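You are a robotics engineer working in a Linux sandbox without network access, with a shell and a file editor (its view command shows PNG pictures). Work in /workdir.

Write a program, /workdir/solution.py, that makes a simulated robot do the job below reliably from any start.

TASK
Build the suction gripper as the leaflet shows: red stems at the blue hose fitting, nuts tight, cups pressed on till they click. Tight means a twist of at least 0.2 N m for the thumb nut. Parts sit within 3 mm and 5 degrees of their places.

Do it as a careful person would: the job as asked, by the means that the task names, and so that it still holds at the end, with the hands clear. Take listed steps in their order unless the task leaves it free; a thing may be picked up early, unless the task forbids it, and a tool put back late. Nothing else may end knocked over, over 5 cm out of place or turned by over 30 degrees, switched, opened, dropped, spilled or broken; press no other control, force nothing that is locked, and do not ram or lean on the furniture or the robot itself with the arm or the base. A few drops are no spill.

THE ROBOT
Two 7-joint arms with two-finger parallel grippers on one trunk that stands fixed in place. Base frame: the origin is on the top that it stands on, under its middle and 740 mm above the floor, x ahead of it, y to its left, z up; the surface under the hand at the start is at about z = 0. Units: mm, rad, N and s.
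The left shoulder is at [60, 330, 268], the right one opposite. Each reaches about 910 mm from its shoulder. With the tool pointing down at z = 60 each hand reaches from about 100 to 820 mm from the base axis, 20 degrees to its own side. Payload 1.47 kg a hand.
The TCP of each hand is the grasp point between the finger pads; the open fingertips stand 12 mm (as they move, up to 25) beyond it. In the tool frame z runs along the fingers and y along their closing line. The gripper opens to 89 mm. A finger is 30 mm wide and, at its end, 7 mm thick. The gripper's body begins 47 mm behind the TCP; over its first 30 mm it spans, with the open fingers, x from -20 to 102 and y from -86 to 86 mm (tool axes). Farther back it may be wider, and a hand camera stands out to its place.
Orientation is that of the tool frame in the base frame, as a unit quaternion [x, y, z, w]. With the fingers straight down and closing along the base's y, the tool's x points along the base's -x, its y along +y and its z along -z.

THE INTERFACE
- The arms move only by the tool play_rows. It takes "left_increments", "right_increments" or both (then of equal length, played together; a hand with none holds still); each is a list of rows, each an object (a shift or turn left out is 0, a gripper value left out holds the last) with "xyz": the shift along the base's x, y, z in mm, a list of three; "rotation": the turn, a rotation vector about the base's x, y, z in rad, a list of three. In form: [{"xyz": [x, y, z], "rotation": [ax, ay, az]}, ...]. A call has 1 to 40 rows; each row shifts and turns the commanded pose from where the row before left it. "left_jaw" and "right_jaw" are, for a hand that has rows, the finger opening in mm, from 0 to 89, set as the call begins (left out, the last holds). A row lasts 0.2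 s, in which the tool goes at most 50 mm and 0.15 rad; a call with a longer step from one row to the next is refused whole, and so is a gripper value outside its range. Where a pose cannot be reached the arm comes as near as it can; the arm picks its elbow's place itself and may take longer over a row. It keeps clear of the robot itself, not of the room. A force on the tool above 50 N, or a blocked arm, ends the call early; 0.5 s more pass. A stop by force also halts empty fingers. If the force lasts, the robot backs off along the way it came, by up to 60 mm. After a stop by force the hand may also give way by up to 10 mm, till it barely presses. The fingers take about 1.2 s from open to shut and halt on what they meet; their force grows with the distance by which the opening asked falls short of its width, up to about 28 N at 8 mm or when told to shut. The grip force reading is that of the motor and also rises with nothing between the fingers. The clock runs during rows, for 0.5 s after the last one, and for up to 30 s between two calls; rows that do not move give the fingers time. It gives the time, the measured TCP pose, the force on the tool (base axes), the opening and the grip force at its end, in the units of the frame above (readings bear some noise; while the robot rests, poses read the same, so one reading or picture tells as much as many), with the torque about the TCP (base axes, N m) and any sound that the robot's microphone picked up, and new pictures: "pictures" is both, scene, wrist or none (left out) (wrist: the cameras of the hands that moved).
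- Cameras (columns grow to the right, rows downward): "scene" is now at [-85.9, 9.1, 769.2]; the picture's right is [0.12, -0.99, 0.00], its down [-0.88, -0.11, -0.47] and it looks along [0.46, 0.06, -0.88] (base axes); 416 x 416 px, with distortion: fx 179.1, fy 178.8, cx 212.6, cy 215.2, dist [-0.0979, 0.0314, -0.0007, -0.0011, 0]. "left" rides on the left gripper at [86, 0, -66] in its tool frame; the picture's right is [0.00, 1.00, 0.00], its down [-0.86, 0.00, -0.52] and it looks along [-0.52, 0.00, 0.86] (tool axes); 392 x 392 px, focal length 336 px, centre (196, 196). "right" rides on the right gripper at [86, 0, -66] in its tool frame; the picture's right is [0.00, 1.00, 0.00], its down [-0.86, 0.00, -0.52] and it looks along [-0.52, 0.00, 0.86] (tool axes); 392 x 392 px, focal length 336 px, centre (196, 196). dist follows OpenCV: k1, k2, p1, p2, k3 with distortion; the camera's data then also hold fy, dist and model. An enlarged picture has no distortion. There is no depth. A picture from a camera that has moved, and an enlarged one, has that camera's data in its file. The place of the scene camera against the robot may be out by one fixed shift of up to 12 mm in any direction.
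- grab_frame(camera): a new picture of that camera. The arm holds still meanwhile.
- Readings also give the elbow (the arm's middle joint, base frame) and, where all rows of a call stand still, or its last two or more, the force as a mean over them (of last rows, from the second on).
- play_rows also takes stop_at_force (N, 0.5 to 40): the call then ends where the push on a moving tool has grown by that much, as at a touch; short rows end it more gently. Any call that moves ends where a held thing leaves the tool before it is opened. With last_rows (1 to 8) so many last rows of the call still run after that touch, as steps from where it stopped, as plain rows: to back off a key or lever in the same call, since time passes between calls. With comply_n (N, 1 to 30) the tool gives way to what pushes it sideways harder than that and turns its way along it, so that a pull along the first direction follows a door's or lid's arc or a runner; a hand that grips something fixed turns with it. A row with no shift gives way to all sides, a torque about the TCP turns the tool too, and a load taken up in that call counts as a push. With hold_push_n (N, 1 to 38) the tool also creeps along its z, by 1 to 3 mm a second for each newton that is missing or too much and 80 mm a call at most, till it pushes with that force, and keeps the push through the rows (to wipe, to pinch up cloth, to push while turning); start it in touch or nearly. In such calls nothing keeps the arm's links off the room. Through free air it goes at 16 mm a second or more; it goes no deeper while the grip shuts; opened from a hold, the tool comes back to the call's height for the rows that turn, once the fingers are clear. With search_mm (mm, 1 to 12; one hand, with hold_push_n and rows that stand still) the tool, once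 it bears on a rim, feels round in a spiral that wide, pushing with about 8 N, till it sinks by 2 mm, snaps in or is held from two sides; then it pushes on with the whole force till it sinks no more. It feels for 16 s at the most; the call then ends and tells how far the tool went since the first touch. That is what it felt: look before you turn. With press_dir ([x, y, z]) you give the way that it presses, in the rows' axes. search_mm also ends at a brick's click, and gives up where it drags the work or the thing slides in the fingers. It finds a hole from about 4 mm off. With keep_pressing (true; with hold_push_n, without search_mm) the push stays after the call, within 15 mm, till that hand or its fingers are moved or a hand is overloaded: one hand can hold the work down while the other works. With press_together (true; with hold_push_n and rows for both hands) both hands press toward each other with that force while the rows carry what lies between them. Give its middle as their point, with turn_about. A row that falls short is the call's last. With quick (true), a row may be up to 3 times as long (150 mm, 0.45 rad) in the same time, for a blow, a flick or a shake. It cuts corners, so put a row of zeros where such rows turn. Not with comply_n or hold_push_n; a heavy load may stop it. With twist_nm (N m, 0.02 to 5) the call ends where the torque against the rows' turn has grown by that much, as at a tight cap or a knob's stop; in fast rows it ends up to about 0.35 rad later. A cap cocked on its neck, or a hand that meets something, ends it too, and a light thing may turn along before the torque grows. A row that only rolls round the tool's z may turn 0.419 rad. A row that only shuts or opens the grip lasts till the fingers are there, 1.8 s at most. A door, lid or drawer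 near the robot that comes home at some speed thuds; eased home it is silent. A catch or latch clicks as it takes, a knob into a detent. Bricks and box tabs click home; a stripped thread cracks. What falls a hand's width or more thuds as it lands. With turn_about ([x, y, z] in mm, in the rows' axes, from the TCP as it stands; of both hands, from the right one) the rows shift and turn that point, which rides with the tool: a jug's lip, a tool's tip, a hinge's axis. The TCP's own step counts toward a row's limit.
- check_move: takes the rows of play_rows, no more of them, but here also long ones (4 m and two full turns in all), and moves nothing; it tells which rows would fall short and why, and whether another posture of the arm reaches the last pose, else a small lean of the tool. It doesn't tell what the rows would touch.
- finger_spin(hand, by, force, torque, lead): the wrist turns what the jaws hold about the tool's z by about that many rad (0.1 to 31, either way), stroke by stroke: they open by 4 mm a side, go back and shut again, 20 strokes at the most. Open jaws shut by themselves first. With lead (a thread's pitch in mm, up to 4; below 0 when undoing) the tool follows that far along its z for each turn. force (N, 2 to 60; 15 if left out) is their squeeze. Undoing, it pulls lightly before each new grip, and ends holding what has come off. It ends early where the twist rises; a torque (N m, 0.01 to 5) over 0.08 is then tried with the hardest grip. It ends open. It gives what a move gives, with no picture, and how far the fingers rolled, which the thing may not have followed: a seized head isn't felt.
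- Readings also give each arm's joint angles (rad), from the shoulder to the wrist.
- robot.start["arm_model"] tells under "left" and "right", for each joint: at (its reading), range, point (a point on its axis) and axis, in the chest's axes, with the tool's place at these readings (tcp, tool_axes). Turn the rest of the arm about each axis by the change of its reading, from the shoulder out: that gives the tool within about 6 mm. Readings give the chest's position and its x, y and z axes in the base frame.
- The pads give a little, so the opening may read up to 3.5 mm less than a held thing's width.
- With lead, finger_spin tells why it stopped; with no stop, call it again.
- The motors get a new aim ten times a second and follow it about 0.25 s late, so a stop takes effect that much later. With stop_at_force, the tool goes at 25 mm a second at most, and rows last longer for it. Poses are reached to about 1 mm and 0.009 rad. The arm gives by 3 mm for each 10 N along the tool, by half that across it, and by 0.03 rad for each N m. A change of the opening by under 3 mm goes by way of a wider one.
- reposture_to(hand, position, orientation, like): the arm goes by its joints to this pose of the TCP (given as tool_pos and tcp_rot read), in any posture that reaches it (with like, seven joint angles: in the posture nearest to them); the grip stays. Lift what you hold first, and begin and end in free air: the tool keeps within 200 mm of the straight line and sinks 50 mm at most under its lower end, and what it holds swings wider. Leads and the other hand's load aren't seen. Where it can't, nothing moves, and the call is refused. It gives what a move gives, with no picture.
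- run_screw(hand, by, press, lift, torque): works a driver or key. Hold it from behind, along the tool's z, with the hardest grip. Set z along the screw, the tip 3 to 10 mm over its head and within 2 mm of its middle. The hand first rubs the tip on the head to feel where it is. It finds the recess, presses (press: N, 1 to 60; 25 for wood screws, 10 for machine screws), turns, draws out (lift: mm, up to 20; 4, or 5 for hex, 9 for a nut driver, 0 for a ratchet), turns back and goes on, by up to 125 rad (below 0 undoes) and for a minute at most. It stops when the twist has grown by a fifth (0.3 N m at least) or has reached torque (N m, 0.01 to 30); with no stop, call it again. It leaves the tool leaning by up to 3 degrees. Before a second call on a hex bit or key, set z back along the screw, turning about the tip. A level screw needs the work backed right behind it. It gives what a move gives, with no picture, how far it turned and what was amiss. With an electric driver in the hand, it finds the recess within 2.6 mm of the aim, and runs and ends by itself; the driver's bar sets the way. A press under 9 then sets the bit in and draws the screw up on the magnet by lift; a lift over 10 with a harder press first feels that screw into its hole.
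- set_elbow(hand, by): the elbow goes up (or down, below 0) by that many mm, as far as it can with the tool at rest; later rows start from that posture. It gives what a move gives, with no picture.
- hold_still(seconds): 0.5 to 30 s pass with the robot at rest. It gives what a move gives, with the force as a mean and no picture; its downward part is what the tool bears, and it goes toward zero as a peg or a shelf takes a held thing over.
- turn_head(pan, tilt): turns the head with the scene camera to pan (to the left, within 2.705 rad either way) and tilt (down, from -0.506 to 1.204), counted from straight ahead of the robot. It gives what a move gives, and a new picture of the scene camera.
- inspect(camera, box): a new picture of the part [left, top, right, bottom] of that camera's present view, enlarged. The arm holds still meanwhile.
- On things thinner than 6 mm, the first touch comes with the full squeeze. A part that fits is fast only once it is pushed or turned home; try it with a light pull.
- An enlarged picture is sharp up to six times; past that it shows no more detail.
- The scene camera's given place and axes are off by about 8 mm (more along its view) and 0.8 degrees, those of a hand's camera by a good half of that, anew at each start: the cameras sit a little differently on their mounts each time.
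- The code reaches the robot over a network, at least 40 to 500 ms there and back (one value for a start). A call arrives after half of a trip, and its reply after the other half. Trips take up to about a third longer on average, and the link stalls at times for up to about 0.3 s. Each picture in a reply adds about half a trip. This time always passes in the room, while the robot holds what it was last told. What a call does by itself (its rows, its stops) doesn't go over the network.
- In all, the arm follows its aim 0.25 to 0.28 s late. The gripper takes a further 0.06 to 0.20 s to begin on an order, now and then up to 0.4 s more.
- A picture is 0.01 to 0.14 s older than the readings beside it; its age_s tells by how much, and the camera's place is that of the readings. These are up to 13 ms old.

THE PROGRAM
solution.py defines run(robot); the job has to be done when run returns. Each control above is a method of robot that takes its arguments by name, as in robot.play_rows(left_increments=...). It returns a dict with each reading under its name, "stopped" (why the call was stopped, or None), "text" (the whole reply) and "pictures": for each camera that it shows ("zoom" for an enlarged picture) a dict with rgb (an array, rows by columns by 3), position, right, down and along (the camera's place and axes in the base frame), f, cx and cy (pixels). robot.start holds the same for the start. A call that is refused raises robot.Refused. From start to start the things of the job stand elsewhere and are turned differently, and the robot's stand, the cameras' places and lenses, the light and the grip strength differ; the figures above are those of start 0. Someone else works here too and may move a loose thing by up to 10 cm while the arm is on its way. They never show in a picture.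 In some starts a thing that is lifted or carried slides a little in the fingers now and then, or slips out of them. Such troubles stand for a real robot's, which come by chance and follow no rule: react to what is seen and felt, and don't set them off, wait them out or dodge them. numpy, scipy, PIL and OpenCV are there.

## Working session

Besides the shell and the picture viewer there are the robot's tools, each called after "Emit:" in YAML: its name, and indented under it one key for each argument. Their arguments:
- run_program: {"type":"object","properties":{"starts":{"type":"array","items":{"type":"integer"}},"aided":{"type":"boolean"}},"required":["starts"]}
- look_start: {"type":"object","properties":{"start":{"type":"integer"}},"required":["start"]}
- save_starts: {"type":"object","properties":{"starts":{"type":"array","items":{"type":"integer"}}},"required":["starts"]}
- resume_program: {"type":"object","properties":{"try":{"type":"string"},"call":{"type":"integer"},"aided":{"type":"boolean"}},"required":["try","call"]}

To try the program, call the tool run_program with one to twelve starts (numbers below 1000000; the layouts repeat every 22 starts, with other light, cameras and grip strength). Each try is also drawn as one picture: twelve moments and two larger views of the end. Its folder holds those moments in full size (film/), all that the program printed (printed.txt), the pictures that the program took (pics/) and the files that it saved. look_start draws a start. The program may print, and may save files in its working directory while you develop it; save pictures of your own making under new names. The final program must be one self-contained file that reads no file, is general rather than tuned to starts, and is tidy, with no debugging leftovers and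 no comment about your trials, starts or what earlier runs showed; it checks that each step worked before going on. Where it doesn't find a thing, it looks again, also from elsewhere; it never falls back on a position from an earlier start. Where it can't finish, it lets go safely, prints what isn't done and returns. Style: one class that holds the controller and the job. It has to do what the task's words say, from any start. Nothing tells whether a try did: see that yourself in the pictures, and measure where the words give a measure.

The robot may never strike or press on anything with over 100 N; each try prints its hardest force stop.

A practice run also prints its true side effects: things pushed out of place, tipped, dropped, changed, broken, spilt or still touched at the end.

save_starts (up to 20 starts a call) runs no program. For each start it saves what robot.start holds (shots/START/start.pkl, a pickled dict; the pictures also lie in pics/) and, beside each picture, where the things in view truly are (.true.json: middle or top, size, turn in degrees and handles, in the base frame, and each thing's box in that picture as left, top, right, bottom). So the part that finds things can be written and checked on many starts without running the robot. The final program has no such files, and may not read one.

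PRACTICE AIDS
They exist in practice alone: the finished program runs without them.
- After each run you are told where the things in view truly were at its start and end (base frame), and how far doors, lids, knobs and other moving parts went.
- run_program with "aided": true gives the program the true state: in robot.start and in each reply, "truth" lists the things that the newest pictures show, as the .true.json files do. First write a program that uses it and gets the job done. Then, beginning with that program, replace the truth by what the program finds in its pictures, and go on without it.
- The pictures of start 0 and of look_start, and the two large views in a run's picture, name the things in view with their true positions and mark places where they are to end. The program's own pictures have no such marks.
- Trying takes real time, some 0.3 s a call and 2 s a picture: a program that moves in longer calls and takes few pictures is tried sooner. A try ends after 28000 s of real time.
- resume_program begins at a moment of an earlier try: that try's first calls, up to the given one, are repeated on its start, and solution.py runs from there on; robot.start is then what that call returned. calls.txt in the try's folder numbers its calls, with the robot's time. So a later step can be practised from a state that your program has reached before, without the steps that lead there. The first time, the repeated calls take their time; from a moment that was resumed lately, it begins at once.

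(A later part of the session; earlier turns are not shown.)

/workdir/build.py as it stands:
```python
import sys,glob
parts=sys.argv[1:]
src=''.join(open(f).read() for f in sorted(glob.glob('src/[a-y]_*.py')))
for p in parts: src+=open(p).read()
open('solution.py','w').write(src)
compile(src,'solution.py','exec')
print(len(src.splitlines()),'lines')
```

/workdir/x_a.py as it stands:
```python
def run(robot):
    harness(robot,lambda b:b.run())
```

```bash
cd /workdir && cut -c1-210 runs/036_start21/log.txt
```

```text
  87  105.8  examine -> True left filter [329.3 313.4   9. ] T0 s0.86 true-err [0.3 0.4 0. ] T0
  92  126.2  take -> False direct False left pose [340.83 313.38  31.09   3.14  -0.58] jaw 27 cost 4.8 w 26.8
  98  133.1  examine -> True left filter [344.3 397.6   9. ] T0 s0.83 true-err [ 0.3 -0.4 -0. ] T0
 105  149.0   check_held -> at [ 2.27  0.01 24.24] axis [-0.55 -0.01 -0.84] true-err [ 0.1 -0.   0.3] T0
 107  151.7  take -> True direct False left pose [344.27 409.16  31.09   4.71  -0.58] jaw 27 cost 4.8 w 12.0
 107  151.7  set_down left
 114  163.4   check_held -> at [ 2.21  0.01 24.25] axis [-0.55 -0.01 -0.84] true-err [ 0.5  0.4 -0.4] T85
 119  170.8  set_down -> filter [452.   30.   16.1] T85 s0.00 pitch 0.90
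 119  170.8  TEST 0.38 0
 125  178.5  examine -> True left filter [452.3  31.2   6. ] T89 s0.85 true-err [0.3 0.2 0. ] T90
 132  197.0   check_held -> at [ 1.78 -0.01 20.78] axis [-0.92 -0.39 -0.01] true-err [-0.5  0.3  0. ] T90
 134  199.6  take -> True direct False left pose [452.29  31.17  26.78   1.94   0.  ] jaw 32 cost 14.8 w 12.1
 134  199.6  set_down left
 140  204.9   check_held -> at [ 1.83 -0.02 20.83] axis [-0.92 -0.39 -0.01] true-err [ 0.3 -0.1 -0.8] T90
 145  212.5  set_down -> filter [451.4  30.    6.6] T89 s0.00 pitch -0.00
 145  212.5  TEST 0.71 8
 151  218.5  examine -> True left filter [451.9  30.1   6.2] T88 s0.88 true-err [-0.1  0.1  0.2] T90
 158  234.3   check_held -> at [-7.68 -0.03 21.19] axis [-0.71  0.7  -0.04] true-err [-0.2  0.2  0.1] T90
 160  236.9  take -> True direct False left pose [450.28  24.5   28.14   7.56   0.1 ] jaw 35 cost 14.7 w 20.1
 160  236.9  set_down left
 167  243.0   check_held -> at [-7.67 -0.03 21.21] axis [-0.71  0.7  -0.04] true-err [-0.1  0.6  0.5] T88
 169  247.2     > play_rows {'stop_at_force': 2} | stopped in row 7 (left hand): force | F [-0.3, -0.4, 0.3] M [0.01, -0.02, -0.03] w 20.1 z 27.8
 172  250.7  set_down -> filter [452.8  29.4   6.2] T90 s0.00 pitch 0.05
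 172  250.7  TEST 0.92 12
 178  256.5  examine -> True left filter [453.1  29.2   6.3] T88 s0.92 true-err [ 0.1 -0.8  0.3] T90
 186  275.2   check_held -> at [-11.79  -0.01  21.42] axis [-0.39  0.92 -0.  ] true-err [0.1 0.4 0.2] T90
 188  277.8  take -> True direct False left pose [445.27  23.23  28.13   6.93   0.1 ] jaw 35 cost 14.6 w 20.4
 188  277.8  set_down left
 194  283.0   check_held -> at [-11.78  -0.02  21.44] axis [-0.39  0.92 -0.  ] true-err [-0.1  0.5  0.3] T88
 196  287.1     > play_rows {'stop_at_force': 2} | stopped in row 7 (left hand): force | F [-0.3, -0.6, 0.7] M [-0.01, 0.0, -0.01] w 20.4 z 27.9
 199  290.9  set_down -> filter [452.1  29.4   6.4] T90 s0.00 pitch 0.00
 199  290.9  TEST 1.0 12
 205  296.8  examine -> True left filter [453.   29.5   6.5] T86 s0.87 true-err [ 0.  -0.5  0.5] T90
 212  315.5   check_held -> at [-11.63   0.01  19.76] axis [ 0.    1.   -0.07] true-err [ 0.2 -0.1  0.4] T90
 214  318.1  take -> True direct False left pose [443.84  21.8   26.75   6.98   0.  ] jaw 33 cost 14.8 w 18.2
 214  318.1  0 1 [201.72 408.34  25.71   4.77   0.  ] 1.6311813929956163 1.3380061651747512
 214  318.1  0 -1 [217.65 151.77  25.71   1.63   0.  ] -5.137314952231968 0.7537533995562672
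 214  318.1  1 1 [150.02 296.39  25.71   0.06   0.  ] -26.48291139773378 1.8412423850122628
 214  318.1  1 -1 [306.79 306.13  25.71   3.2    0.  ] 1.6328098345592519 0.6769005708359845
 220  329.8    > play_rows {'stop_at_force': 2} | stopped in row 7 (left hand): force | F [-0.7, -0.4, -0.2] M [-0.03, -0.02, -0.03] w 18.2 z 27.3
 223  333.3  CORNERED filter [294.7 305.1   7.6] T86 s9.00
 223  333.3  install 0 filter [272. 126.  50.] T0 s0.00 real 290
 229  341.8   examine -> True left filter [294.7 304.8   6.1] T89 s0.89 true-err [ 0.7 -0.2  0.1] T90
 229  341.8   in_the_way -> None need 0
 233  356.7   look_for_board -> (array([228.83, 280.92,   5.  ]), 93, 0.92)
 239  373.9   examine -> True left filter [294.9 304.7   6.5] T86 s0.91 true-err [ 0.9 -0.3  0.5] T90
 239  373.9   in_the_way -> None need 1
 246  406.7    check_held -> at [-12.79  -0.01  23.09] axis [ 0.01 -1.    0.07] true-err [1.  0.  0.6] T90
 248  409.4   take -> True direct False left pose [309.04 306.2   28.17   3.25  -0.1 ] jaw 33 cost 15.2 w 18.1
 248  409.4   set_down left
 254  415.4    check_held -> at [-12.8   -0.01  23.08] axis [ 0.01 -1.    0.07] true-err [ 0.  -0.1  1.1] T90
 256  419.7      > play_rows {'stop_at_force': 2} | stopped in row 7 (left hand): force | F [-0.7, 0.1, -0.5] M [0.06, 0.03, -0.03] w 18.1 z 29.8
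 259  423.2   set_down -> filter [422.5  89.9   6.7] T86 s0.00 pitch -0.00
 268  436.9   examine -> True right filter [208.8 124.6   9. ] T0 s0.78 true-err [-0.2 -0.4  0. ] T0
 268  436.9   in_the_way -> None need 1
 275  446.3    check_held -> at [-0.09 -0.01 25.17] axis [-0. -0. -1.] true-err [ 0.2 -0.1  0. ] T0
 277  448.9   take -> True direct True right pose [208.78 124.56  34.22   3.14   0.  ] jaw 27 cost 1.0 w 12.0
 280  451.7    check_held -> at [-0.07 -0.09 25.19] axis [-0. -0. -1.] true-err [0.7 0.3 0.1] T0
 283  455.5   bring -> True [-0.1  -0.71  8.51]
 286  459.3      > play_rows {'stop_at_force': 4} | stopped in row 8 (right hand): force | F [0.1, -0.4, -0.3] M [0.03, -0.01, -0.02] w 12.0 z 75.2
 287  460.8      > play_rows {'hold_push_n': 6} |  | F [0.3, -2.5, 5.9] M [-0.03, -0.01, -0.01] w 12.0 z 75.2
 287  460.8   put_in -> True [0.35 0.29 0.01]
 291  464.4   confirm -> 0 True true-err [-0.  0.  0.] T0
 291  464.4  install -> True
```

```bash
cd /workdir && cp -r src src_v8 && python build.py x_dev.py x_a.py
```

```text
2152 lines
```

Emit:
run_program:
  starts: [4400,4423,4448,4472,4498,4521,4546,4570,4594,4617,4628,4663]
  aided: true

```text
start 4400: the program ran to its end; ended at 1373 s after 646 calls; force stops 0; side effects: none; picture: runs/037_start4400/film.png
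truly, at the start (base frame, mm): long stem middle [293.0, -268.0, 34.0], turned -106.0 degrees; long stem middle [338.0, -53.0, 34.0], turned 18.0 degrees; short stem middle [453.0, -208.0, 25.0], turned -21.0 degrees; short stem middle [476.0, -324.0, 25.0], turned 97.0 degrees; clamp bar middle [435.0, 354.0, 5.0], turned -100.0 degrees; clamp bar middle [407.0, -180.0, 5.0], turned -90.0 degrees; thumb nut middle [270.0, -47.0, 9.0], turned -45.0 degrees; thumb nut middle [291.0, -165.0, 9.0], turned -174.0 degrees; suction cup middle [317.0, 437.0, 23.0], turned 101.0 degrees; thumb nut middle [203.0, -161.0, 9.0], turned -67.0 degrees; suction cup middle [457.0, 315.0, 13.0], turned -63.0 degrees; thumb nut middle [215.0, -360.0, 9.0], turned -101.0 degrees; suction cup middle [398.0, 303.0, 13.0], turned -29.0 degrees; leaflet middle [602.0, 30.0, 133.0], turned -84.0 degrees; parts board middle [292.0, 375.0, 9.0], turned -90.0 degrees; steel parts dish middle [637.0, 540.0, 21.0], turned -90.0 degrees
truly, at the end (base frame, mm): dust filter middle [332.0, 126.0, 50.0], turned 86.0 degrees; long stem middle [293.0, -268.0, 34.0], turned -106.0 degrees; long stem middle [338.0, -53.0, 34.0], turned 18.0 degrees; dust filter middle [272.0, 126.0, 50.0], turned 34.0 degrees; short stem middle [453.0, -208.0, 25.0], turned -21.0 degrees; dust filter middle [133.0, 191.0, 9.0], turned -125.0 degrees; short stem middle [476.0, -324.0, 25.0], turned 97.0 degrees; clamp bar middle [435.0, 354.0, 5.0], turned -100.0 degrees; clamp bar middle [407.0, -180.0, 5.0], turned -90.0 degrees; thumb nut middle [270.0, -47.0, 9.0], turned -45.0 degrees; suction cup middle [293.0, 499.0, 13.0], turned 140.0 degrees; thumb nut middle [291.0, -165.0, 9.0], turned -174.0 degrees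; suction cup middle [317.0, 437.0, 23.0], turned 101.0 degrees; thumb nut middle [203.0, -161.0, 9.0], turned -67.0 degrees; suction cup middle [457.0, 315.0, 13.0], turned -63.0 degrees; thumb nut middle [215.0, -360.0, 9.0], turned -101.0 degrees
Stopped: no filter could be picked up.
Not fitted: filter, filter, red stem, red stem, grey stem, grey stem, bar, bar, nut, nut, nut, nut, cup, cup, cup, cup.
fitted 2 real 2255

start 4423: the program ran to its end; ended at 2373 s after 1291 calls; force stops 0; side effects: none; picture: runs/037_start4423/film.png
truly, at the start (base frame, mm): dust filter middle [474.0, -21.0, 9.0], turned -16.0 degrees; long stem middle [300.0, -361.0, 34.0], turned -42.0 degrees; short stem middle [343.0, -482.0, 25.0], turned 111.0 degrees; dust filter middle [484.0, -88.0, 9.0], turned -105.0 degrees; short stem middle [300.0, -495.0, 25.0], turned -86.0 degrees; clamp bar middle [407.0, 114.0, 5.0], turned -98.0 degrees; clamp bar middle [439.0, -496.0, 5.0], turned 94.0 degrees; thumb nut middle [241.0, -355.0, 9.0], turned -102.0 degrees; suction cup middle [283.0, 142.0, 23.0], turned 17.0 degrees; suction cup middle [444.0, 172.0, 13.0], turned -70.0 degrees; thumb nut middle [362.0, -413.0, 9.0], turned -50.0 degrees; suction cup middle [392.0, 64.0, 23.0], turned -146.0 degrees; suction cup middle [385.0, -95.0, 13.0], turned -44.0 degrees; parts board middle [292.0, 75.0, 9.0], turned -90.0 degrees; leaflet middle [620.0, -196.0, 133.0], turned -92.0 degrees
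truly, at the end (base frame, mm): long stem middle [332.0, -174.0, 82.0], turned -24.0 degrees; long stem middle [272.0, -174.0, 82.0], turned 3.0 degrees; short stem middle [332.0, -247.0, 73.0], turned -41.0 degrees; clamp bar middle [332.0, -211.0, 67.0], turned 90.0 degrees; clamp bar middle [272.0, -210.0, 67.0], turned 90.0 degrees; thumb nut middle [332.0, -304.0, 81.0], turned 112.0 degrees; suction cup middle [332.0, -174.0, 119.0], turned 2.0 degrees; thumb nut middle [332.0, -116.0, 81.0], turned -175.0 degrees; suction cup middle [272.0, -246.0, 101.0], turned -85.0 degrees; thumb nut middle [272.0, -116.0, 81.0], turned -53.0 degrees; suction cup middle [272.0, -174.0, 119.0], turned -10.0 degrees; thumb nut middle [272.0, -304.0, 81.0], turned 95.0 degrees; suction cup middle [332.0, -247.0, 101.0], turned -59.0 degrees; parts board middle [292.0, 75.0, 9.0], turned -90.0 degrees
Trying again: a cup slipped out.
Trying again: a cup slipped out.
Trying again: a cup slipped out.
All parts of the suction gripper are fitted.
fitted 18 real 3006

start 4448: the program ran to its end; ended at 1905 s after 1105 calls; force stops 0; side effects: none; picture: runs/037_start4448/film.png
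truly, at the start (base frame, mm): long stem middle [274.0, -474.0, 34.0], turned 166.0 degrees; long stem middle [142.0, -234.0, 34.0], turned -25.0 degrees; short stem middle [231.0, -246.0, 25.0], turned -77.0 degrees; short stem middle [335.0, -466.0, 25.0], turned 138.0 degrees; clamp bar middle [444.0, 151.0, 5.0], turned -82.0 degrees; clamp bar middle [447.0, -320.0, 5.0], turned -109.0 degrees; thumb nut middle [306.0, -251.0, 9.0], turned -89.0 degrees; suction cup middle [360.0, 290.0, 13.0], turned 58.0 degrees; thumb nut middle [352.0, -241.0, 9.0], turned -104.0 degrees; suction cup middle [404.0, 221.0, 13.0], turned 176.0 degrees; thumb nut middle [209.0, -397.0, 9.0], turned 121.0 degrees; suction cup middle [473.0, 125.0, 15.0], turned 92.0 degrees; suction cup middle [485.0, 47.0, 14.0], turned -62.0 degrees; leaflet middle [617.0, -82.0, 133.0], turned -87.0 degrees; parts board middle [292.0, 175.0, 9.0], turned -90.0 degrees
truly, at the end (base frame, mm): long stem middle [272.0, -73.0, 82.0], turned 20.0 degrees; short stem middle [272.0, -146.0, 73.0], turned -146.0 degrees; clamp bar middle [332.0, -111.0, 67.0], turned -90.0 degrees; clamp bar middle [272.0, -109.0, 67.0], turned -90.0 degrees; thumb nut middle [332.0, -16.0, 81.0], turned -86.0 degrees; suction cup middle [272.0, -73.0, 119.0], turned -2.0 degrees; thumb nut middle [272.0, -16.0, 81.0], turned -14.0 degrees; suction cup middle [332.0, -146.0, 101.0], turned 146.0 degrees; thumb nut middle [332.0, -204.0, 81.0], turned 76.0 degrees; suction cup middle [272.0, -146.0, 101.0], turned 28.0 degrees; thumb nut middle [272.0, -204.0, 81.0], turned 28.0 degrees; suction cup middle [332.0, -74.0, 119.0], turned -140.0 degrees; parts board middle [292.0, 175.0, 9.0], turned -90.0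 degrees; steel parts dish middle [637.0, 340.0, 21.0], turned -90.0 degrees
All parts of the suction gripper are fitted.
fitted 18 real 2657

start 4472: the program ran to its end; ended at 2295 s after 1089 calls; force stops 0; side effects: none; picture: runs/037_start4472/film.png
truly, at the start (base frame, mm): dust filter middle [448.0, 108.0, 9.0], turned 20.0 degrees; long stem middle [352.0, -171.0, 34.0], turned -96.0 degrees; long stem middle [240.0, -173.0, 34.0], turned 16.0 degrees; dust filter middle [377.0, -7.0, 9.0], turned 109.0 degrees; short stem middle [402.0, -198.0, 25.0], turned 36.0 degrees; dust filter middle [411.0, 141.0, 9.0], turned -108.0 degrees; short stem middle [364.0, -448.0, 25.0], turned 80.0 degrees; clamp bar middle [364.0, 350.0, 5.0], turned -87.0 degrees; clamp bar middle [323.0, -92.0, 5.0], turned -4.0 degrees; thumb nut middle [134.0, -155.0, 9.0], turned -1.0 degrees; suction cup middle [322.0, 427.0, 16.0], turned -113.0 degrees; thumb nut middle [244.0, -233.0, 9.0], turned -8.0 degrees; suction cup middle [432.0, 376.0, 13.0], turned 141.0 degrees; thumb nut middle [211.0, -283.0, 9.0], turned -4.0 degrees; suction cup middle [436.0, 298.0, 13.0], turned -46.0 degrees; thumb nut middle [262.0, -356.0, 9.0], turned 109.0 degrees
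truly, at the end (base frame, mm): long stem middle [248.0, 87.0, 73.0], turned -90.0 degrees; long stem middle [222.0, 76.0, 82.0], turned 31.0 degrees; short stem middle [222.0, 4.0, 73.0], turned 81.0 degrees; dust filter middle [280.0, 77.0, 53.0], turned -120.0 degrees; short stem middle [282.0, 4.0, 73.0], turned 147.0 degrees; clamp bar middle [282.0, 40.0, 75.0], turned 90.0 degrees; clamp bar middle [222.0, 40.0, 67.0], turned 90.0 degrees; thumb nut middle [134.0, -155.0, 9.0], turned -1.0 degrees; suction cup middle [322.0, 427.0, 16.0], turned -113.0 degrees; thumb nut middle [244.0, -233.0, 9.0], turned -8.0 degrees; suction cup middle [432.0, 376.0, 13.0], turned 141.0 degrees; thumb nut middle [211.0, -283.0, 9.0], turned -4.0 degrees; suction cup middle [436.0, 298.0, 13.0], turned -46.0 degrees; thumb nut middle [262.0, -356.0, 9.0], turned 109.0 degrees; suction cup middle [421.0, 201.0, 13.0], turned -82.0 degrees; parts bin middle [562.0, -750.0, 63.0], turned -90.0 degrees
Trying again: a bar slipped out.
Stopped: no red stem could be picked up.
Not fitted: red stem, bar, nut, nut, nut, nut, cup, cup, cup, cup.
fitted 8 real 3555

start 4498: the program ran to its end; ended at 1409 s after 994 calls; force stops 0; side effects: none; picture: runs/037_start4498/film.png
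truly, at the start (base frame, mm): long stem middle [383.0, -134.0, 34.0], turned 77.0 degrees; long stem middle [188.0, 64.0, 34.0], turned 23.0 degrees; dust filter middle [390.0, 162.0, 9.0], turned 94.0 degrees; short stem middle [314.0, -194.0, 25.0], turned 160.0 degrees; dust filter middle [466.0, 96.0, 9.0], turned -62.0 degrees; short stem middle [458.0, -247.0, 25.0], turned -113.0 degrees; clamp bar middle [439.0, 245.0, 5.0], turned -91.0 degrees; clamp bar middle [442.0, -73.0, 5.0], turned 93.0 degrees; thumb nut middle [296.0, -71.0, 9.0], turned 58.0 degrees; suction cup middle [256.0, 450.0, 23.0], turned -172.0 degrees; thumb nut middle [135.0, -225.0, 9.0], turned -146.0 degrees; suction cup middle [363.0, 398.0, 13.0], turned 105.0 degrees; thumb nut middle [361.0, -264.0, 9.0], turned -60.0 degrees; suction cup middle [459.0, 362.0, 13.0], turned -30.0 degrees; thumb nut middle [273.0, -258.0, 9.0], turned 154.0 degrees; suction cup middle [383.0, 327.0, 13.0], turned 127.0 degrees
truly, at the end (base frame, mm): long stem middle [333.0, 127.0, 82.0], turned 107.0 degrees; long stem middle [271.0, 126.0, 82.0], turned 23.0 degrees; short stem middle [272.0, 54.0, 73.0], turned -169.0 degrees; short stem middle [333.0, 54.0, 73.0], turned -68.0 degrees; clamp bar middle [333.0, 90.0, 67.0], turned -90.0 degrees; clamp bar middle [271.0, 91.0, 67.0], turned -90.0 degrees; thumb nut middle [272.0, 184.0, 81.0], turned 166.0 degrees; suction cup middle [271.0, 126.0, 119.0], turned 114.0 degrees; thumb nut middle [332.0, -4.0, 81.0], turned 176.0 degrees; suction cup middle [333.0, 127.0, 119.0], turned 59.0 degrees; thumb nut middle [332.0, 184.0, 81.0], turned -118.0 degrees; suction cup middle [333.0, 54.0, 101.0], turned -120.0 degrees; thumb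 nut middle [272.0, -4.0, 81.0], turned -82.0 degrees; suction cup middle [272.0, 54.0, 101.0], turned 82.0 degrees; parts board middle [292.0, 375.0, 9.0], turned -90.0 degrees; torch middle [667.0, -350.0, 22.0], turned -104.0 degrees
All parts of the suction gripper are fitted.
fitted 18 real 2072

start 4521: the program ran to its end; ended at 1435 s after 918 calls; force stops 0; side effects: none; picture: runs/037_start4521/film.png
truly, at the start (base frame, mm): long stem middle [358.0, -382.0, 34.0], turned -16.0 degrees; dust filter middle [493.0, 148.0, 9.0], turned 31.0 degrees; long stem middle [237.0, -271.0, 34.0], turned 84.0 degrees; short stem middle [333.0, -268.0, 25.0], turned 155.0 degrees; short stem middle [418.0, -469.0, 25.0], turned 158.0 degrees; clamp bar middle [412.0, -60.0, 5.0], turned -106.0 degrees; clamp bar middle [429.0, -299.0, 5.0], turned -104.0 degrees; thumb nut middle [285.0, -296.0, 9.0], turned -98.0 degrees; suction cup middle [271.0, 296.0, 15.0], turned 3.0 degrees; thumb nut middle [156.0, -259.0, 9.0], turned 0.0 degrees; suction cup middle [214.0, 183.0, 23.0], turned 50.0 degrees; thumb nut middle [274.0, -458.0, 9.0], turned -54.0 degrees; suction cup middle [439.0, 162.0, 13.0], turned -130.0 degrees; suction cup middle [318.0, 99.0, 13.0], turned 102.0 degrees; leaflet middle [594.0, -164.0, 133.0], turned -93.0 degrees; parts board middle [229.0, 168.0, 9.0], turned -81.0 degrees
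truly, at the end (base frame, mm): long stem middle [272.0, -74.0, 82.0], turned 44.0 degrees; short stem middle [272.0, -146.0, 73.0], turned -175.0 degrees; clamp bar middle [272.0, -109.0, 67.0], turned -90.0 degrees; clamp bar middle [332.0, -109.0, 67.0], turned -90.0 degrees; thumb nut middle [272.0, -16.0, 81.0], turned -137.0 degrees; suction cup middle [272.0, -74.0, 119.0], turned -57.0 degrees; thumb nut middle [332.0, -16.0, 81.0], turned -45.0 degrees; suction cup middle [272.0, -146.0, 101.0], turned 20.0 degrees; thumb nut middle [272.0, -204.0, 81.0], turned -106.0 degrees; suction cup middle [332.0, -74.0, 119.0], turned -160.0 degrees; thumb nut middle [332.0, -204.0, 81.0], turned -96.0 degrees; suction cup middle [333.0, -145.0, 101.0], turned 87.0 degrees; parts board middle [229.0, 168.0, 9.0], turned -81.0 degrees; steel parts dish middle [637.0, 340.0, 21.0], turned -90.0 degrees
All parts of the suction gripper are fitted.
fitted 18 real 2005

start 4546: the program ran to its end; ended at 1663 s after 1092 calls; force stops 0; side effects: none; picture: runs/037_start4546/film.png
truly, at the start (base frame, mm): dust filter middle [336.0, 625.0, 9.0], turned -90.0 degrees; long stem middle [339.0, -129.0, 34.0], turned 16.0 degrees; dust filter middle [407.0, 208.0, 9.0], turned 85.0 degrees; long stem middle [297.0, 9.0, 34.0], turned -173.0 degrees; short stem middle [339.0, -43.0, 25.0], turned -119.0 degrees; short stem middle [276.0, -195.0, 25.0], turned 14.0 degrees; clamp bar middle [404.0, 387.0, 5.0], turned -79.0 degrees; clamp bar middle [430.0, -116.0, 5.0], turned 106.0 degrees; thumb nut middle [76.0, 79.0, 9.0], turned 60.0 degrees; suction cup middle [322.0, 559.0, 23.0], turned -90.0 degrees; thumb nut middle [136.0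, -59.0, 9.0], turned -124.0 degrees; suction cup middle [399.0, 523.0, 13.0], turned 157.0 degrees; thumb nut middle [204.0, -22.0, 9.0], turned -106.0 degrees; suction cup middle [361.0, 348.0, 14.0], turned 110.0 degrees; thumb nut middle [80.0, -108.0, 9.0], turned 45.0 degrees; suction cup middle [442.0, 334.0, 13.0], turned 148.0 degrees
truly, at the end (base frame, mm): long stem middle [332.0, 227.0, 82.0], turned 47.0 degrees; long stem middle [272.0, 226.0, 82.0], turned -158.0 degrees; short stem middle [272.0, 154.0, 73.0], turned -104.0 degrees; short stem middle [332.0, 154.0, 73.0], turned 59.0 degrees; clamp bar middle [273.0, 190.0, 67.0], turned -90.0 degrees; clamp bar middle [332.0, 191.0, 67.0], turned -90.0 degrees; thumb nut middle [332.0, 96.0, 81.0], turned 63.0 degrees; suction cup middle [332.0, 227.0, 119.0], turned -150.0 degrees; thumb nut middle [332.0, 284.0, 81.0], turned -166.0 degrees; suction cup middle [272.0, 154.0, 101.0], turned 67.0 degrees; thumb nut middle [272.0, 284.0, 81.0], turned -157.0 degrees; suction cup middle [272.0, 226.0, 119.0], turned 38.0 degrees; thumb nut middle [272.0, 96.0, 81.0], turned -37.0 degrees; suction cup middle [332.0, 154.0, 101.0], turned 74.0 degrees; parts board middle [292.0, 475.0, 9.0], turned -90.0 degrees
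Trying again: a nut did not go into its place.
All parts of the suction gripper are fitted.
fitted 18 real 2514

start 4570: the program ran to its end; ended at 1858 s after 1087 calls; force stops 0; side effects: none; picture: runs/037_start4570/film.png
truly, at the start (base frame, mm): long stem middle [217.0, -82.0, 34.0], turned -101.0 degrees; dust filter middle [374.0, 215.0, 9.0], turned -119.0 degrees; long stem middle [176.0, 29.0, 34.0], turned 35.0 degrees; short stem middle [316.0, -107.0, 25.0], turned -96.0 degrees; short stem middle [355.0, -288.0, 25.0], turned 56.0 degrees; clamp bar middle [381.0, 439.0, 5.0], turned 90.0 degrees; clamp bar middle [461.0, -172.0, 5.0], turned -148.0 degrees; thumb nut middle [77.0, -92.0, 9.0], turned 39.0 degrees; suction cup middle [418.0, 540.0, 13.0], turned -40.0 degrees; thumb nut middle [123.0, -8.0, 9.0], turned 83.0 degrees; suction cup middle [411.0, 477.0, 14.0], turned 93.0 degrees; thumb nut middle [109.0, -234.0, 9.0], turned -144.0 degrees; suction cup middle [356.0, 446.0, 13.0], turned -171.0 degrees; thumb nut middle [313.0, -209.0, 9.0], turned -92.0 degrees; suction cup middle [244.0, 333.0, 23.0], turned -101.0 degrees; leaflet middle [536.0, 178.0, 133.0], turned -94.0 degrees
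truly, at the end (base frame, mm): long stem middle [282.0, 176.0, 82.0], turned -85.0 degrees; long stem middle [221.0, 177.0, 82.0], turned 35.0 degrees; short stem middle [222.0, 104.0, 73.0], turned -66.0 degrees; short stem middle [282.0, 103.0, 73.0], turned 116.0 degrees; clamp bar middle [282.0, 139.0, 67.0], turned 90.0 degrees; clamp bar middle [222.0, 141.0, 67.0], turned -90.0 degrees; thumb nut middle [282.0, 234.0, 81.0], turned -50.0 degrees; suction cup middle [221.0, 177.0, 119.0], turned -115.0 degrees; thumb nut middle [222.0, 234.0, 81.0], turned 40.0 degrees; suction cup middle [282.0, 176.0, 119.0], turned 140.0 degrees; thumb nut middle [282.0, 46.0, 81.0], turned -167.0 degrees; suction cup middle [282.0, 103.0, 101.0], turned 113.0 degrees; thumb nut middle [222.0, 46.0, 81.0], turned -103.0 degrees; suction cup middle [222.0, 104.0, 101.0], turned -151.0 degrees; parts board middle [252.0, 435.0, 9.0], turned -88.0 degrees; torch middle [617.0, -300.0, 22.0], turned -104.0 degrees
All parts of the suction gripper are fitted.
fitted 18 real 2631

start 4594: the program ran to its end; ended at 1737 s after 1110 calls; force stops 0; side effects: none; picture: runs/037_start4594/film.png
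truly, at the start (base frame, mm): long stem middle [279.0, -104.0, 34.0], turned 62.0 degrees; long stem middle [327.0, 51.0, 34.0], turned 164.0 degrees; short stem middle [194.0, 56.0, 25.0], turned -2.0 degrees; dust filter middle [488.0, 321.0, 9.0], turned 39.0 degrees; short stem middle [335.0, -229.0, 25.0], turned -95.0 degrees; clamp bar middle [481.0, 566.0, 5.0], turned -64.0 degrees; clamp bar middle [405.0, -40.0, 5.0], turned 98.0 degrees; thumb nut middle [144.0, 167.0, 9.0], turned -2.0 degrees; suction cup middle [419.0, 621.0, 13.0], turned 63.0 degrees; thumb nut middle [118.0, 6.0, 9.0], turned -1.0 degrees; suction cup middle [417.0, 532.0, 13.0], turned 8.0 degrees; thumb nut middle [84.0, -100.0, 9.0], turned 137.0 degrees; suction cup middle [497.0, 441.0, 13.0], turned 33.0 degrees; thumb nut middle [167.0, -135.0, 9.0], turned 72.0 degrees; suction cup middle [475.0, 367.0, 13.0], turned 156.0 degrees; leaflet middle [627.0, 174.0, 133.0], turned -89.0 degrees
truly, at the end (base frame, mm): long stem middle [332.0, 226.0, 82.0], turned 77.0 degrees; long stem middle [273.0, 226.0, 82.0], turned 179.0 degrees; short stem middle [272.0, 154.0, 73.0], turned -3.0 degrees; short stem middle [332.0, 154.0, 73.0], turned -50.0 degrees; clamp bar middle [332.0, 191.0, 67.0], turned -90.0 degrees; clamp bar middle [273.0, 191.0, 67.0], turned 90.0 degrees; thumb nut middle [332.0, 96.0, 81.0], turned -89.0 degrees; suction cup middle [273.0, 226.0, 119.0], turned 4.0 degrees; thumb nut middle [272.0, 284.0, 81.0], turned -120.0 degrees; suction cup middle [332.0, 226.0, 119.0], turned -36.0 degrees; thumb nut middle [272.0, 96.0, 81.0], turned 67.0 degrees; suction cup middle [272.0, 154.0, 101.0], turned -42.0 degrees; thumb nut middle [332.0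, 284.0, 81.0], turned 92.0 degrees; suction cup middle [332.0, 154.0, 101.0], turned 111.0 degrees; parts board middle [292.0, 475.0, 9.0], turned -90.0 degrees
All parts of the suction gripper are fitted.
fitted 18 real 2521

start 4617: the program ran to its end; ended at 1476 s after 1011 calls; force stops 0; side effects: none; picture: runs/037_start4617/film.png
truly, at the start (base frame, mm): dust filter middle [314.0, 320.0, 9.0], turned -117.0 degrees; long stem middle [444.0, -324.0, 34.0], turned -65.0 degrees; long stem middle [440.0, -237.0, 34.0], turned -45.0 degrees; short stem middle [311.0, -372.0, 25.0], turned -95.0 degrees; short stem middle [328.0, -470.0, 25.0], turned -126.0 degrees; clamp bar middle [482.0, 190.0, 5.0], turned 92.0 degrees; clamp bar middle [499.0, -511.0, 5.0], turned 62.0 degrees; thumb nut middle [333.0, -264.0, 9.0], turned 116.0 degrees; suction cup middle [390.0, 251.0, 13.0], turned 29.0 degrees; thumb nut middle [256.0, -264.0, 9.0], turned 107.0 degrees; suction cup middle [398.0, 192.0, 13.0], turned 8.0 degrees; thumb nut middle [214.0, -322.0, 9.0], turned 64.0 degrees; suction cup middle [364.0, 129.0, 15.0], turned 131.0 degrees; thumb nut middle [314.0, -539.0, 9.0], turned -100.0 degrees; suction cup middle [361.0, 77.0, 13.0], turned 89.0 degrees; parts board middle [292.0, 175.0, 9.0], turned -90.0 degrees
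truly, at the end (base frame, mm): long stem middle [333.0, -75.0, 82.0], turned -20.0 degrees; long stem middle [271.0, -75.0, 82.0], turned -13.0 degrees; short stem middle [272.0, -146.0, 73.0], turned -50.0 degrees; short stem middle [333.0, -147.0, 73.0], turned -66.0 degrees; clamp bar middle [272.0, -110.0, 67.0], turned 90.0 degrees; clamp bar middle [333.0, -110.0, 67.0], turned 90.0 degrees; thumb nut middle [332.0, -16.0, 81.0], turned -142.0 degrees; suction cup middle [271.0, -75.0, 119.0], turned -17.0 degrees; thumb nut middle [272.0, -16.0, 81.0], turned 119.0 degrees; suction cup middle [272.0, -146.0, 101.0], turned -38.0 degrees; thumb nut middle [332.0, -204.0, 81.0], turned 8.0 degrees; suction cup middle [333.0, -75.0, 119.0], turned 116.0 degrees; thumb nut middle [272.0, -204.0, 81.0], turned -68.0 degrees; suction cup middle [333.0, -147.0, 101.0], turned 75.0 degrees; parts board middle [292.0, 175.0, 9.0], turned -90.0 degrees; steel parts dish middle [637.0, 340.0, 21.0], turned -90.0 degrees
All parts of the suction gripper are fitted.
fitted 18 real 2258

start 4628: the program ran to its end; ended at 1589 s after 1118 calls; force stops 0; side effects: none; picture: runs/037_start4628/film.png
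truly, at the start (base frame, mm): long stem middle [331.0, -165.0, 34.0], turned -58.0 degrees; long stem middle [189.0, 28.0, 34.0], turned 34.0 degrees; short stem middle [270.0, -21.0, 25.0], turned 71.0 degrees; short stem middle [356.0, -266.0, 25.0], turned -120.0 degrees; clamp bar middle [413.0, 419.0, 5.0], turned -107.0 degrees; clamp bar middle [383.0, -16.0, 5.0], turned 87.0 degrees; thumb nut middle [177.0, 102.0, 9.0], turned -131.0 degrees; suction cup middle [322.0, 623.0, 13.0], turned 117.0 degrees; thumb nut middle [120.0, -46.0, 9.0], turned -79.0 degrees; suction cup middle [411.0, 493.0, 13.0], turned 177.0 degrees; thumb nut middle [184.0, -139.0, 9.0], turned 33.0 degrees; suction cup middle [441.0, 425.0, 13.0], turned -146.0 degrees; thumb nut middle [330.0, -59.0, 9.0], turned -112.0 degrees; suction cup middle [412.0, 331.0, 13.0], turned 140.0 degrees; parts board middle [292.0, 475.0, 9.0], turned -90.0 degrees; leaflet middle [632.0, 227.0, 133.0], turned -90.0 degrees
truly, at the end (base frame, mm): long stem middle [333.0, 226.0, 82.0], turned -28.0 degrees; long stem middle [271.0, 226.0, 82.0], turned 39.0 degrees; short stem middle [272.0, 155.0, 73.0], turned 86.0 degrees; short stem middle [332.0, 154.0, 73.0], turned -78.0 degrees; clamp bar middle [333.0, 190.0, 67.0], turned -90.0 degrees; clamp bar middle [271.0, 191.0, 67.0], turned 90.0 degrees; thumb nut middle [272.0, 284.0, 81.0], turned -143.0 degrees; suction cup middle [271.0, 226.0, 119.0], turned 42.0 degrees; thumb nut middle [272.0, 96.0, 81.0], turned -152.0 degrees; suction cup middle [272.0, 155.0, 101.0], turned 147.0 degrees; thumb nut middle [332.0, 96.0, 81.0], turned -36.0 degrees; suction cup middle [332.0, 154.0, 101.0], turned 177.0 degrees; thumb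 nut middle [332.0, 284.0, 81.0], turned -111.0 degrees; suction cup middle [333.0, 226.0, 119.0], turned 110.0 degrees; parts board middle [292.0, 475.0, 9.0], turned -90.0 degrees; torch middle [667.0, -250.0, 22.0], turned -104.0 degrees
All parts of the suction gripper are fitted.
fitted 18 real 2413

start 4663: the program ran to its end; ended at 1552 s after 969 calls; force stops 0; side effects: none; picture: runs/037_start4663/film.png
truly, at the start (base frame, mm): long stem middle [274.0, -214.0, 34.0], turned 86.0 degrees; long stem middle [167.0, -64.0, 34.0], turned 16.0 degrees; short stem middle [391.0, -41.0, 25.0], turned -41.0 degrees; short stem middle [248.0, -152.0, 25.0], turned -158.0 degrees; clamp bar middle [402.0, 376.0, 5.0], turned -90.0 degrees; clamp bar middle [411.0, -238.0, 5.0], turned 88.0 degrees; thumb nut middle [336.0, -61.0, 9.0], turned -137.0 degrees; suction cup middle [382.0, 490.0, 14.0], turned -169.0 degrees; thumb nut middle [298.0, -133.0, 9.0], turned -166.0 degrees; suction cup middle [464.0, 385.0, 13.0], turned 36.0 degrees; thumb nut middle [144.0, -143.0, 9.0], turned 102.0 degrees; suction cup middle [260.0, 255.0, 23.0], turned -87.0 degrees; thumb nut middle [150.0, -216.0, 9.0], turned 8.0 degrees; suction cup middle [449.0, 246.0, 13.0], turned 102.0 degrees; leaflet middle [612.0, 102.0, 133.0], turned -86.0 degrees; parts board middle [229.0, 281.0, 9.0], turned -87.0 degrees
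truly, at the end (base frame, mm): long stem middle [332.0, 125.0, 82.0], turned 116.0 degrees; long stem middle [272.0, 127.0, 82.0], turned 46.0 degrees; short stem middle [273.0, 55.0, 73.0], turned -26.0 degrees; short stem middle [332.0, 53.0, 73.0], turned -129.0 degrees; clamp bar middle [331.0, 89.0, 67.0], turned -90.0 degrees; clamp bar middle [272.0, 91.0, 67.0], turned 90.0 degrees; thumb nut middle [272.0, 184.0, 81.0], turned -33.0 degrees; suction cup middle [272.0, 127.0, 119.0], turned -25.0 degrees; thumb nut middle [332.0, 184.0, 81.0], turned 109.0 degrees; suction cup middle [332.0, 125.0, 119.0], turned -9.0 degrees; thumb nut middle [272.0, -4.0, 81.0], turned 53.0 degrees; suction cup middle [273.0, 55.0, 101.0], turned -57.0 degrees; thumb nut middle [332.0, -4.0, 81.0], turned -31.0 degrees; suction cup middle [332.0, 53.0, 101.0], turned 72.0 degrees; parts board middle [229.0, 281.0, 9.0], turned -87.0 degrees; torch middle [667.0, -350.0, 22.0], turned -104.0 degrees
All parts of the suction gripper are fitted.
fitted 18 real 2194
```

```bash
cd /workdir; grep -v "travel failed\|check:" runs/037_start4400/log.txt | cut -c1-190 | sed -n 18,110p; grep -c "travel failed" runs/037_start4400/log.txt
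```

```text
        grey stem [ 456.9 -213.6   24.5] T0 s0.82
        nut [ 201.5 -165.4    9. ] T0 s0.87
        bar [ 410.  -184.7    5. ] T0 s0.67
        nut [ 213.9 -368.3    9. ] T0 s0.99
  82  107.5  install 0 filter [271.9 125.8  50. ] T0 s0.00 real 212
  89  120.4   examine -> True right filter [208.1 190.4   9. ] T0 s0.85 true-err [ 0.1 -0.6  0. ] T0
  89  120.4   in_the_way -> None need 0
  97  134.0    check_held -> at [-4.38  0.08 24.75] axis [ 0.  0. -1.] true-err [-0.1 -0.2 -0. ] T0
  99  136.8   take -> True direct True right pose [212.4  187.9   34.22   2.62   0.  ] jaw 27 cost 3.3 w 11.6
 102  139.9    check_held -> at [-4.39  0.1  24.78] axis [ 0.  0. -1.] true-err [ 0.2 -0.1 -0.2] T0
 105  144.1   bring -> True [ 0.03 -0.17  8.  ]
 106  145.8      > play_rows {'stop_at_force': 4} | stopped in row 5 (right hand): force | F [-0.4, -0.5, -0.1] M [0.0, -0.03, -0.02] w 11.6 z 79.2
 108  148.9      > play_rows {'hold_push_n': 6} |  | F [-0.3, -2.8, 4.7] M [-0.01, 0.06, 0.01] w 11.6 z 74.5
 108  148.9   put_in -> True [ 0.1   0.19 -0.29]
 112  152.9   confirm -> 0 True true-err [-0.1 -0.2  0. ] T0
 112  152.9  install -> True
 112  152.9  install 1 filter [331.9 126.   50. ] T0 s0.00 real 280
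 123  168.5   examine -> False left filter [133.2 190.8   9. ] T0 s0.83 true-err [ 0.2 -0.2  0. ] T0
 130  180.8   examine -> True left filter [380. 402.   9.] T0 s0.47 true-err [ 0. -0.  0.] T0
 130  180.8   in_the_way -> None need 0
 137  192.1    check_held -> at [ 0.43  0.03 25.18] axis [ 0.  0. -1.] true-err [-0.2  0.   0.1] T0
 139  195.1   take -> True direct True left pose [380.04 401.98  34.22   3.14   0.  ] jaw 27 cost 0.7 w 11.8
 142  199.4    check_held -> at [ 0.35  0.1  25.12] axis [ 0.  0. -1.] true-err [-0.  -0.1  0.1] T0
 145  203.4   bring -> True [0.5  0.1  7.98]
 146  205.1      > play_rows {'stop_at_force': 4} | stopped in row 5 (left hand): force | F [-0.5, 0.3, -0.1] M [-0.02, 0.0, 0.01] w 11.8 z 79.9
 147  207.1      > play_rows {'stop_at_force': 6} | stopped in row 5 (left hand): force | F [-0.6, -0.2, -0.1] M [0.01, 0.01, 0.0] w 11.8 z 75.4
 148  208.6      > play_rows {'hold_push_n': 6} |  | F [-2.3, 1.4, 4.7] M [0.03, 0.06, 0.01] w 11.8 z 75.4
 148  208.6   put_in -> True [ 0.59 -0.59  0.28]
 152  212.8   confirm -> 1 True true-err [-0.1 -0.   0. ] T0
 152  212.8  install -> True
 152  212.8  install 2 filter [272.1  53.8  50. ] T0 s0.00 real 364
 160  225.2   examine -> False left filter [153.6 418.9   9. ] T0 s0.85 true-err [-0.4  2.9 -0. ] T0
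 160  225.2   search ('filter', array([153.59, 418.93,   9.  ]), None)
 179  261.7   search -> ['filter [129.  191.5   9. ] T0 s0.91']
 189  287.3   examine -> False left filter [129.  191.5   9. ] T0 s0.91 true-err [-4.   0.5 -0. ] T0
 189  287.3   search ('filter', array([128.98, 191.49,   9.  ]), None)
 207  320.1   search -> ['filter [129.  191.4   9. ] T0 s0.92']
 214  348.6   examine -> False left filter [129.  191.4   9. ] T0 s0.92 true-err [-4.   0.4  0. ] T0
 214  348.6   search ('filter', array([128.97, 191.39,   9.  ]), None)
 230  379.5   search -> ['filter [129.  191.4   9. ] T0 s0.90']
 238  409.9   examine -> False left filter [129.  191.4   9. ] T0 s0.90 true-err [-4.   0.4  0. ] T0
 238  409.9   search ('filter', array([129.03, 191.42,   9.  ]), None)
 255  441.5   search -> ['filter [129.  191.5   9. ] T0 s0.88']
 263  469.8   examine -> False left filter [129.  191.5   9. ] T0 s0.88 true-err [-4.   0.5 -0. ] T0
 263  469.8   search ('filter', array([128.97, 191.53,   9.  ]), None)
 280  499.9   search -> ['filter [129.  191.5   9. ] T0 s0.89']
 288  528.4   examine -> False left filter [129.  191.5   9. ] T0 s0.89 true-err [-4.   0.5 -0. ] T0
 288  528.4   search ('filter', array([129.01, 191.52,   9.  ]), None)
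 305  559.1   search -> ['filter [129.  191.5   9. ] T0 s0.89']
 313  587.8   examine -> False left filter [129.  191.5   9. ] T0 s0.89 true-err [-4.   0.5 -0. ] T0
 313  587.8   search ('filter', array([128.98, 191.53,   9.  ]), None)
 330  619.4   search -> ['filter [129.  191.5   9. ] T0 s0.89']
 338  649.2   examine -> False left filter [129.  191.5   9. ] T0 s0.89 true-err [-4.   0.5 -0. ] T0
 338  649.2   search ('filter', array([128.98, 191.53,   9.  ]), None)
 355  680.2   search -> ['filter [129.  191.5   9. ] T0 s0.90']
 363  709.0   examine -> False left filter [129.  191.5   9. ] T0 s0.90 true-err [-4.   0.5 -0. ] T0
 363  709.0   search ('filter', array([129.01, 191.53,   9.  ]), None)
 380  740.2   search -> ['filter [129.  191.5   9. ] T0 s0.90']
 388  769.1   examine -> False left filter [129.  191.5   9. ] T0 s0.90 true-err [-4.   0.5 -0. ] T0
 388  769.1   search ('filter', array([129. , 191.5,   9. ]), None)
 405  799.5   search -> ['filter [129.  191.5   9. ] T0 s0.89']
 413  827.5   examine -> False left filter [129.  191.5   9. ] T0 s0.89 true-err [-4.   0.5 -0. ] T0
 413  827.5   search ('filter', array([129.  , 191.52,   9.  ]), None)
 430  857.8   search -> ['filter [129.  191.5   9. ] T0 s0.90']
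 438  885.7   examine -> False left filter [129.  191.5   9. ] T0 s0.90 true-err [-4.   0.5  0. ] T0
 438  885.7   search ('filter', array([128.97, 191.48,   9.  ]), None)
 455  916.4   search -> ['filter [129.  191.5   9. ] T0 s0.89']
 463  944.7   examine -> False left filter [129.  191.5   9. ] T0 s0.89 true-err [-4.   0.5 -0. ] T0
 463  944.7   search ('filter', array([129.  , 191.47,   9.  ]), None)
 480  975.4   search -> ['filter [129.  191.5   9. ] T0 s0.89']
 488 1003.7   examine -> False left filter [129.  191.5   9. ] T0 s0.89 true-err [-4.   0.5 -0. ] T0
 488 1003.7   search ('filter', array([129.  , 191.51,   9.  ]), None)
 505 1034.8   search -> ['filter [129.  191.5   9. ] T0 s0.90']
 513 1062.0   examine -> False left filter [129.  191.5   9. ] T0 s0.90 true-err [-4.   0.5 -0. ] T0
 513 1062.0   search ('filter', array([128.99, 191.49,   9.  ]), None)
 530 1093.9   search -> ['filter [129.  191.5   9. ] T0 s0.89']
 538 1123.0   examine -> False left filter [129.  191.5   9. ] T0 s0.89 true-err [-4.   0.5 -0. ] T0
 538 1123.0   search ('filter', array([129.  , 191.53,   9.  ]), None)
 554 1152.1   search -> ['filter [129.  191.5   9. ] T0 s0.89']
 562 1180.2   examine -> False left filter [129.  191.5   9. ] T0 s0.89 true-err [-4.   0.5 -0. ] T0
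 562 1180.2   search ('filter', array([129.01, 191.52,   9.  ]), None)
 579 1210.7   search -> ['filter [129.  191.6   9. ] T0 s0.91']
 587 1238.4   examine -> False left filter [129.  191.6   9. ] T0 s0.91 true-err [-4.   0.6 -0. ] T0
 587 1238.4   search ('filter', array([128.98, 191.56,   9.  ]), None)
 604 1268.5   search -> ['filter [128.9 191.4   9. ] T0 s0.91']
 612 1296.8   examine -> False left filter [128.9 191.4   9. ] T0 s0.91 true-err [-4.1  0.4  0. ] T0
 612 1296.8   search ('filter', array([128.92, 191.45,   9.  ]), None)
 630 1331.9   search -> ['filter [129.  191.4   9. ] T0 s0.89']
 638 1359.7   examine -> False left filter [129.  191.4   9. ] T0 s0.89 true-err [-4.   0.4 -0. ] T0
0
```

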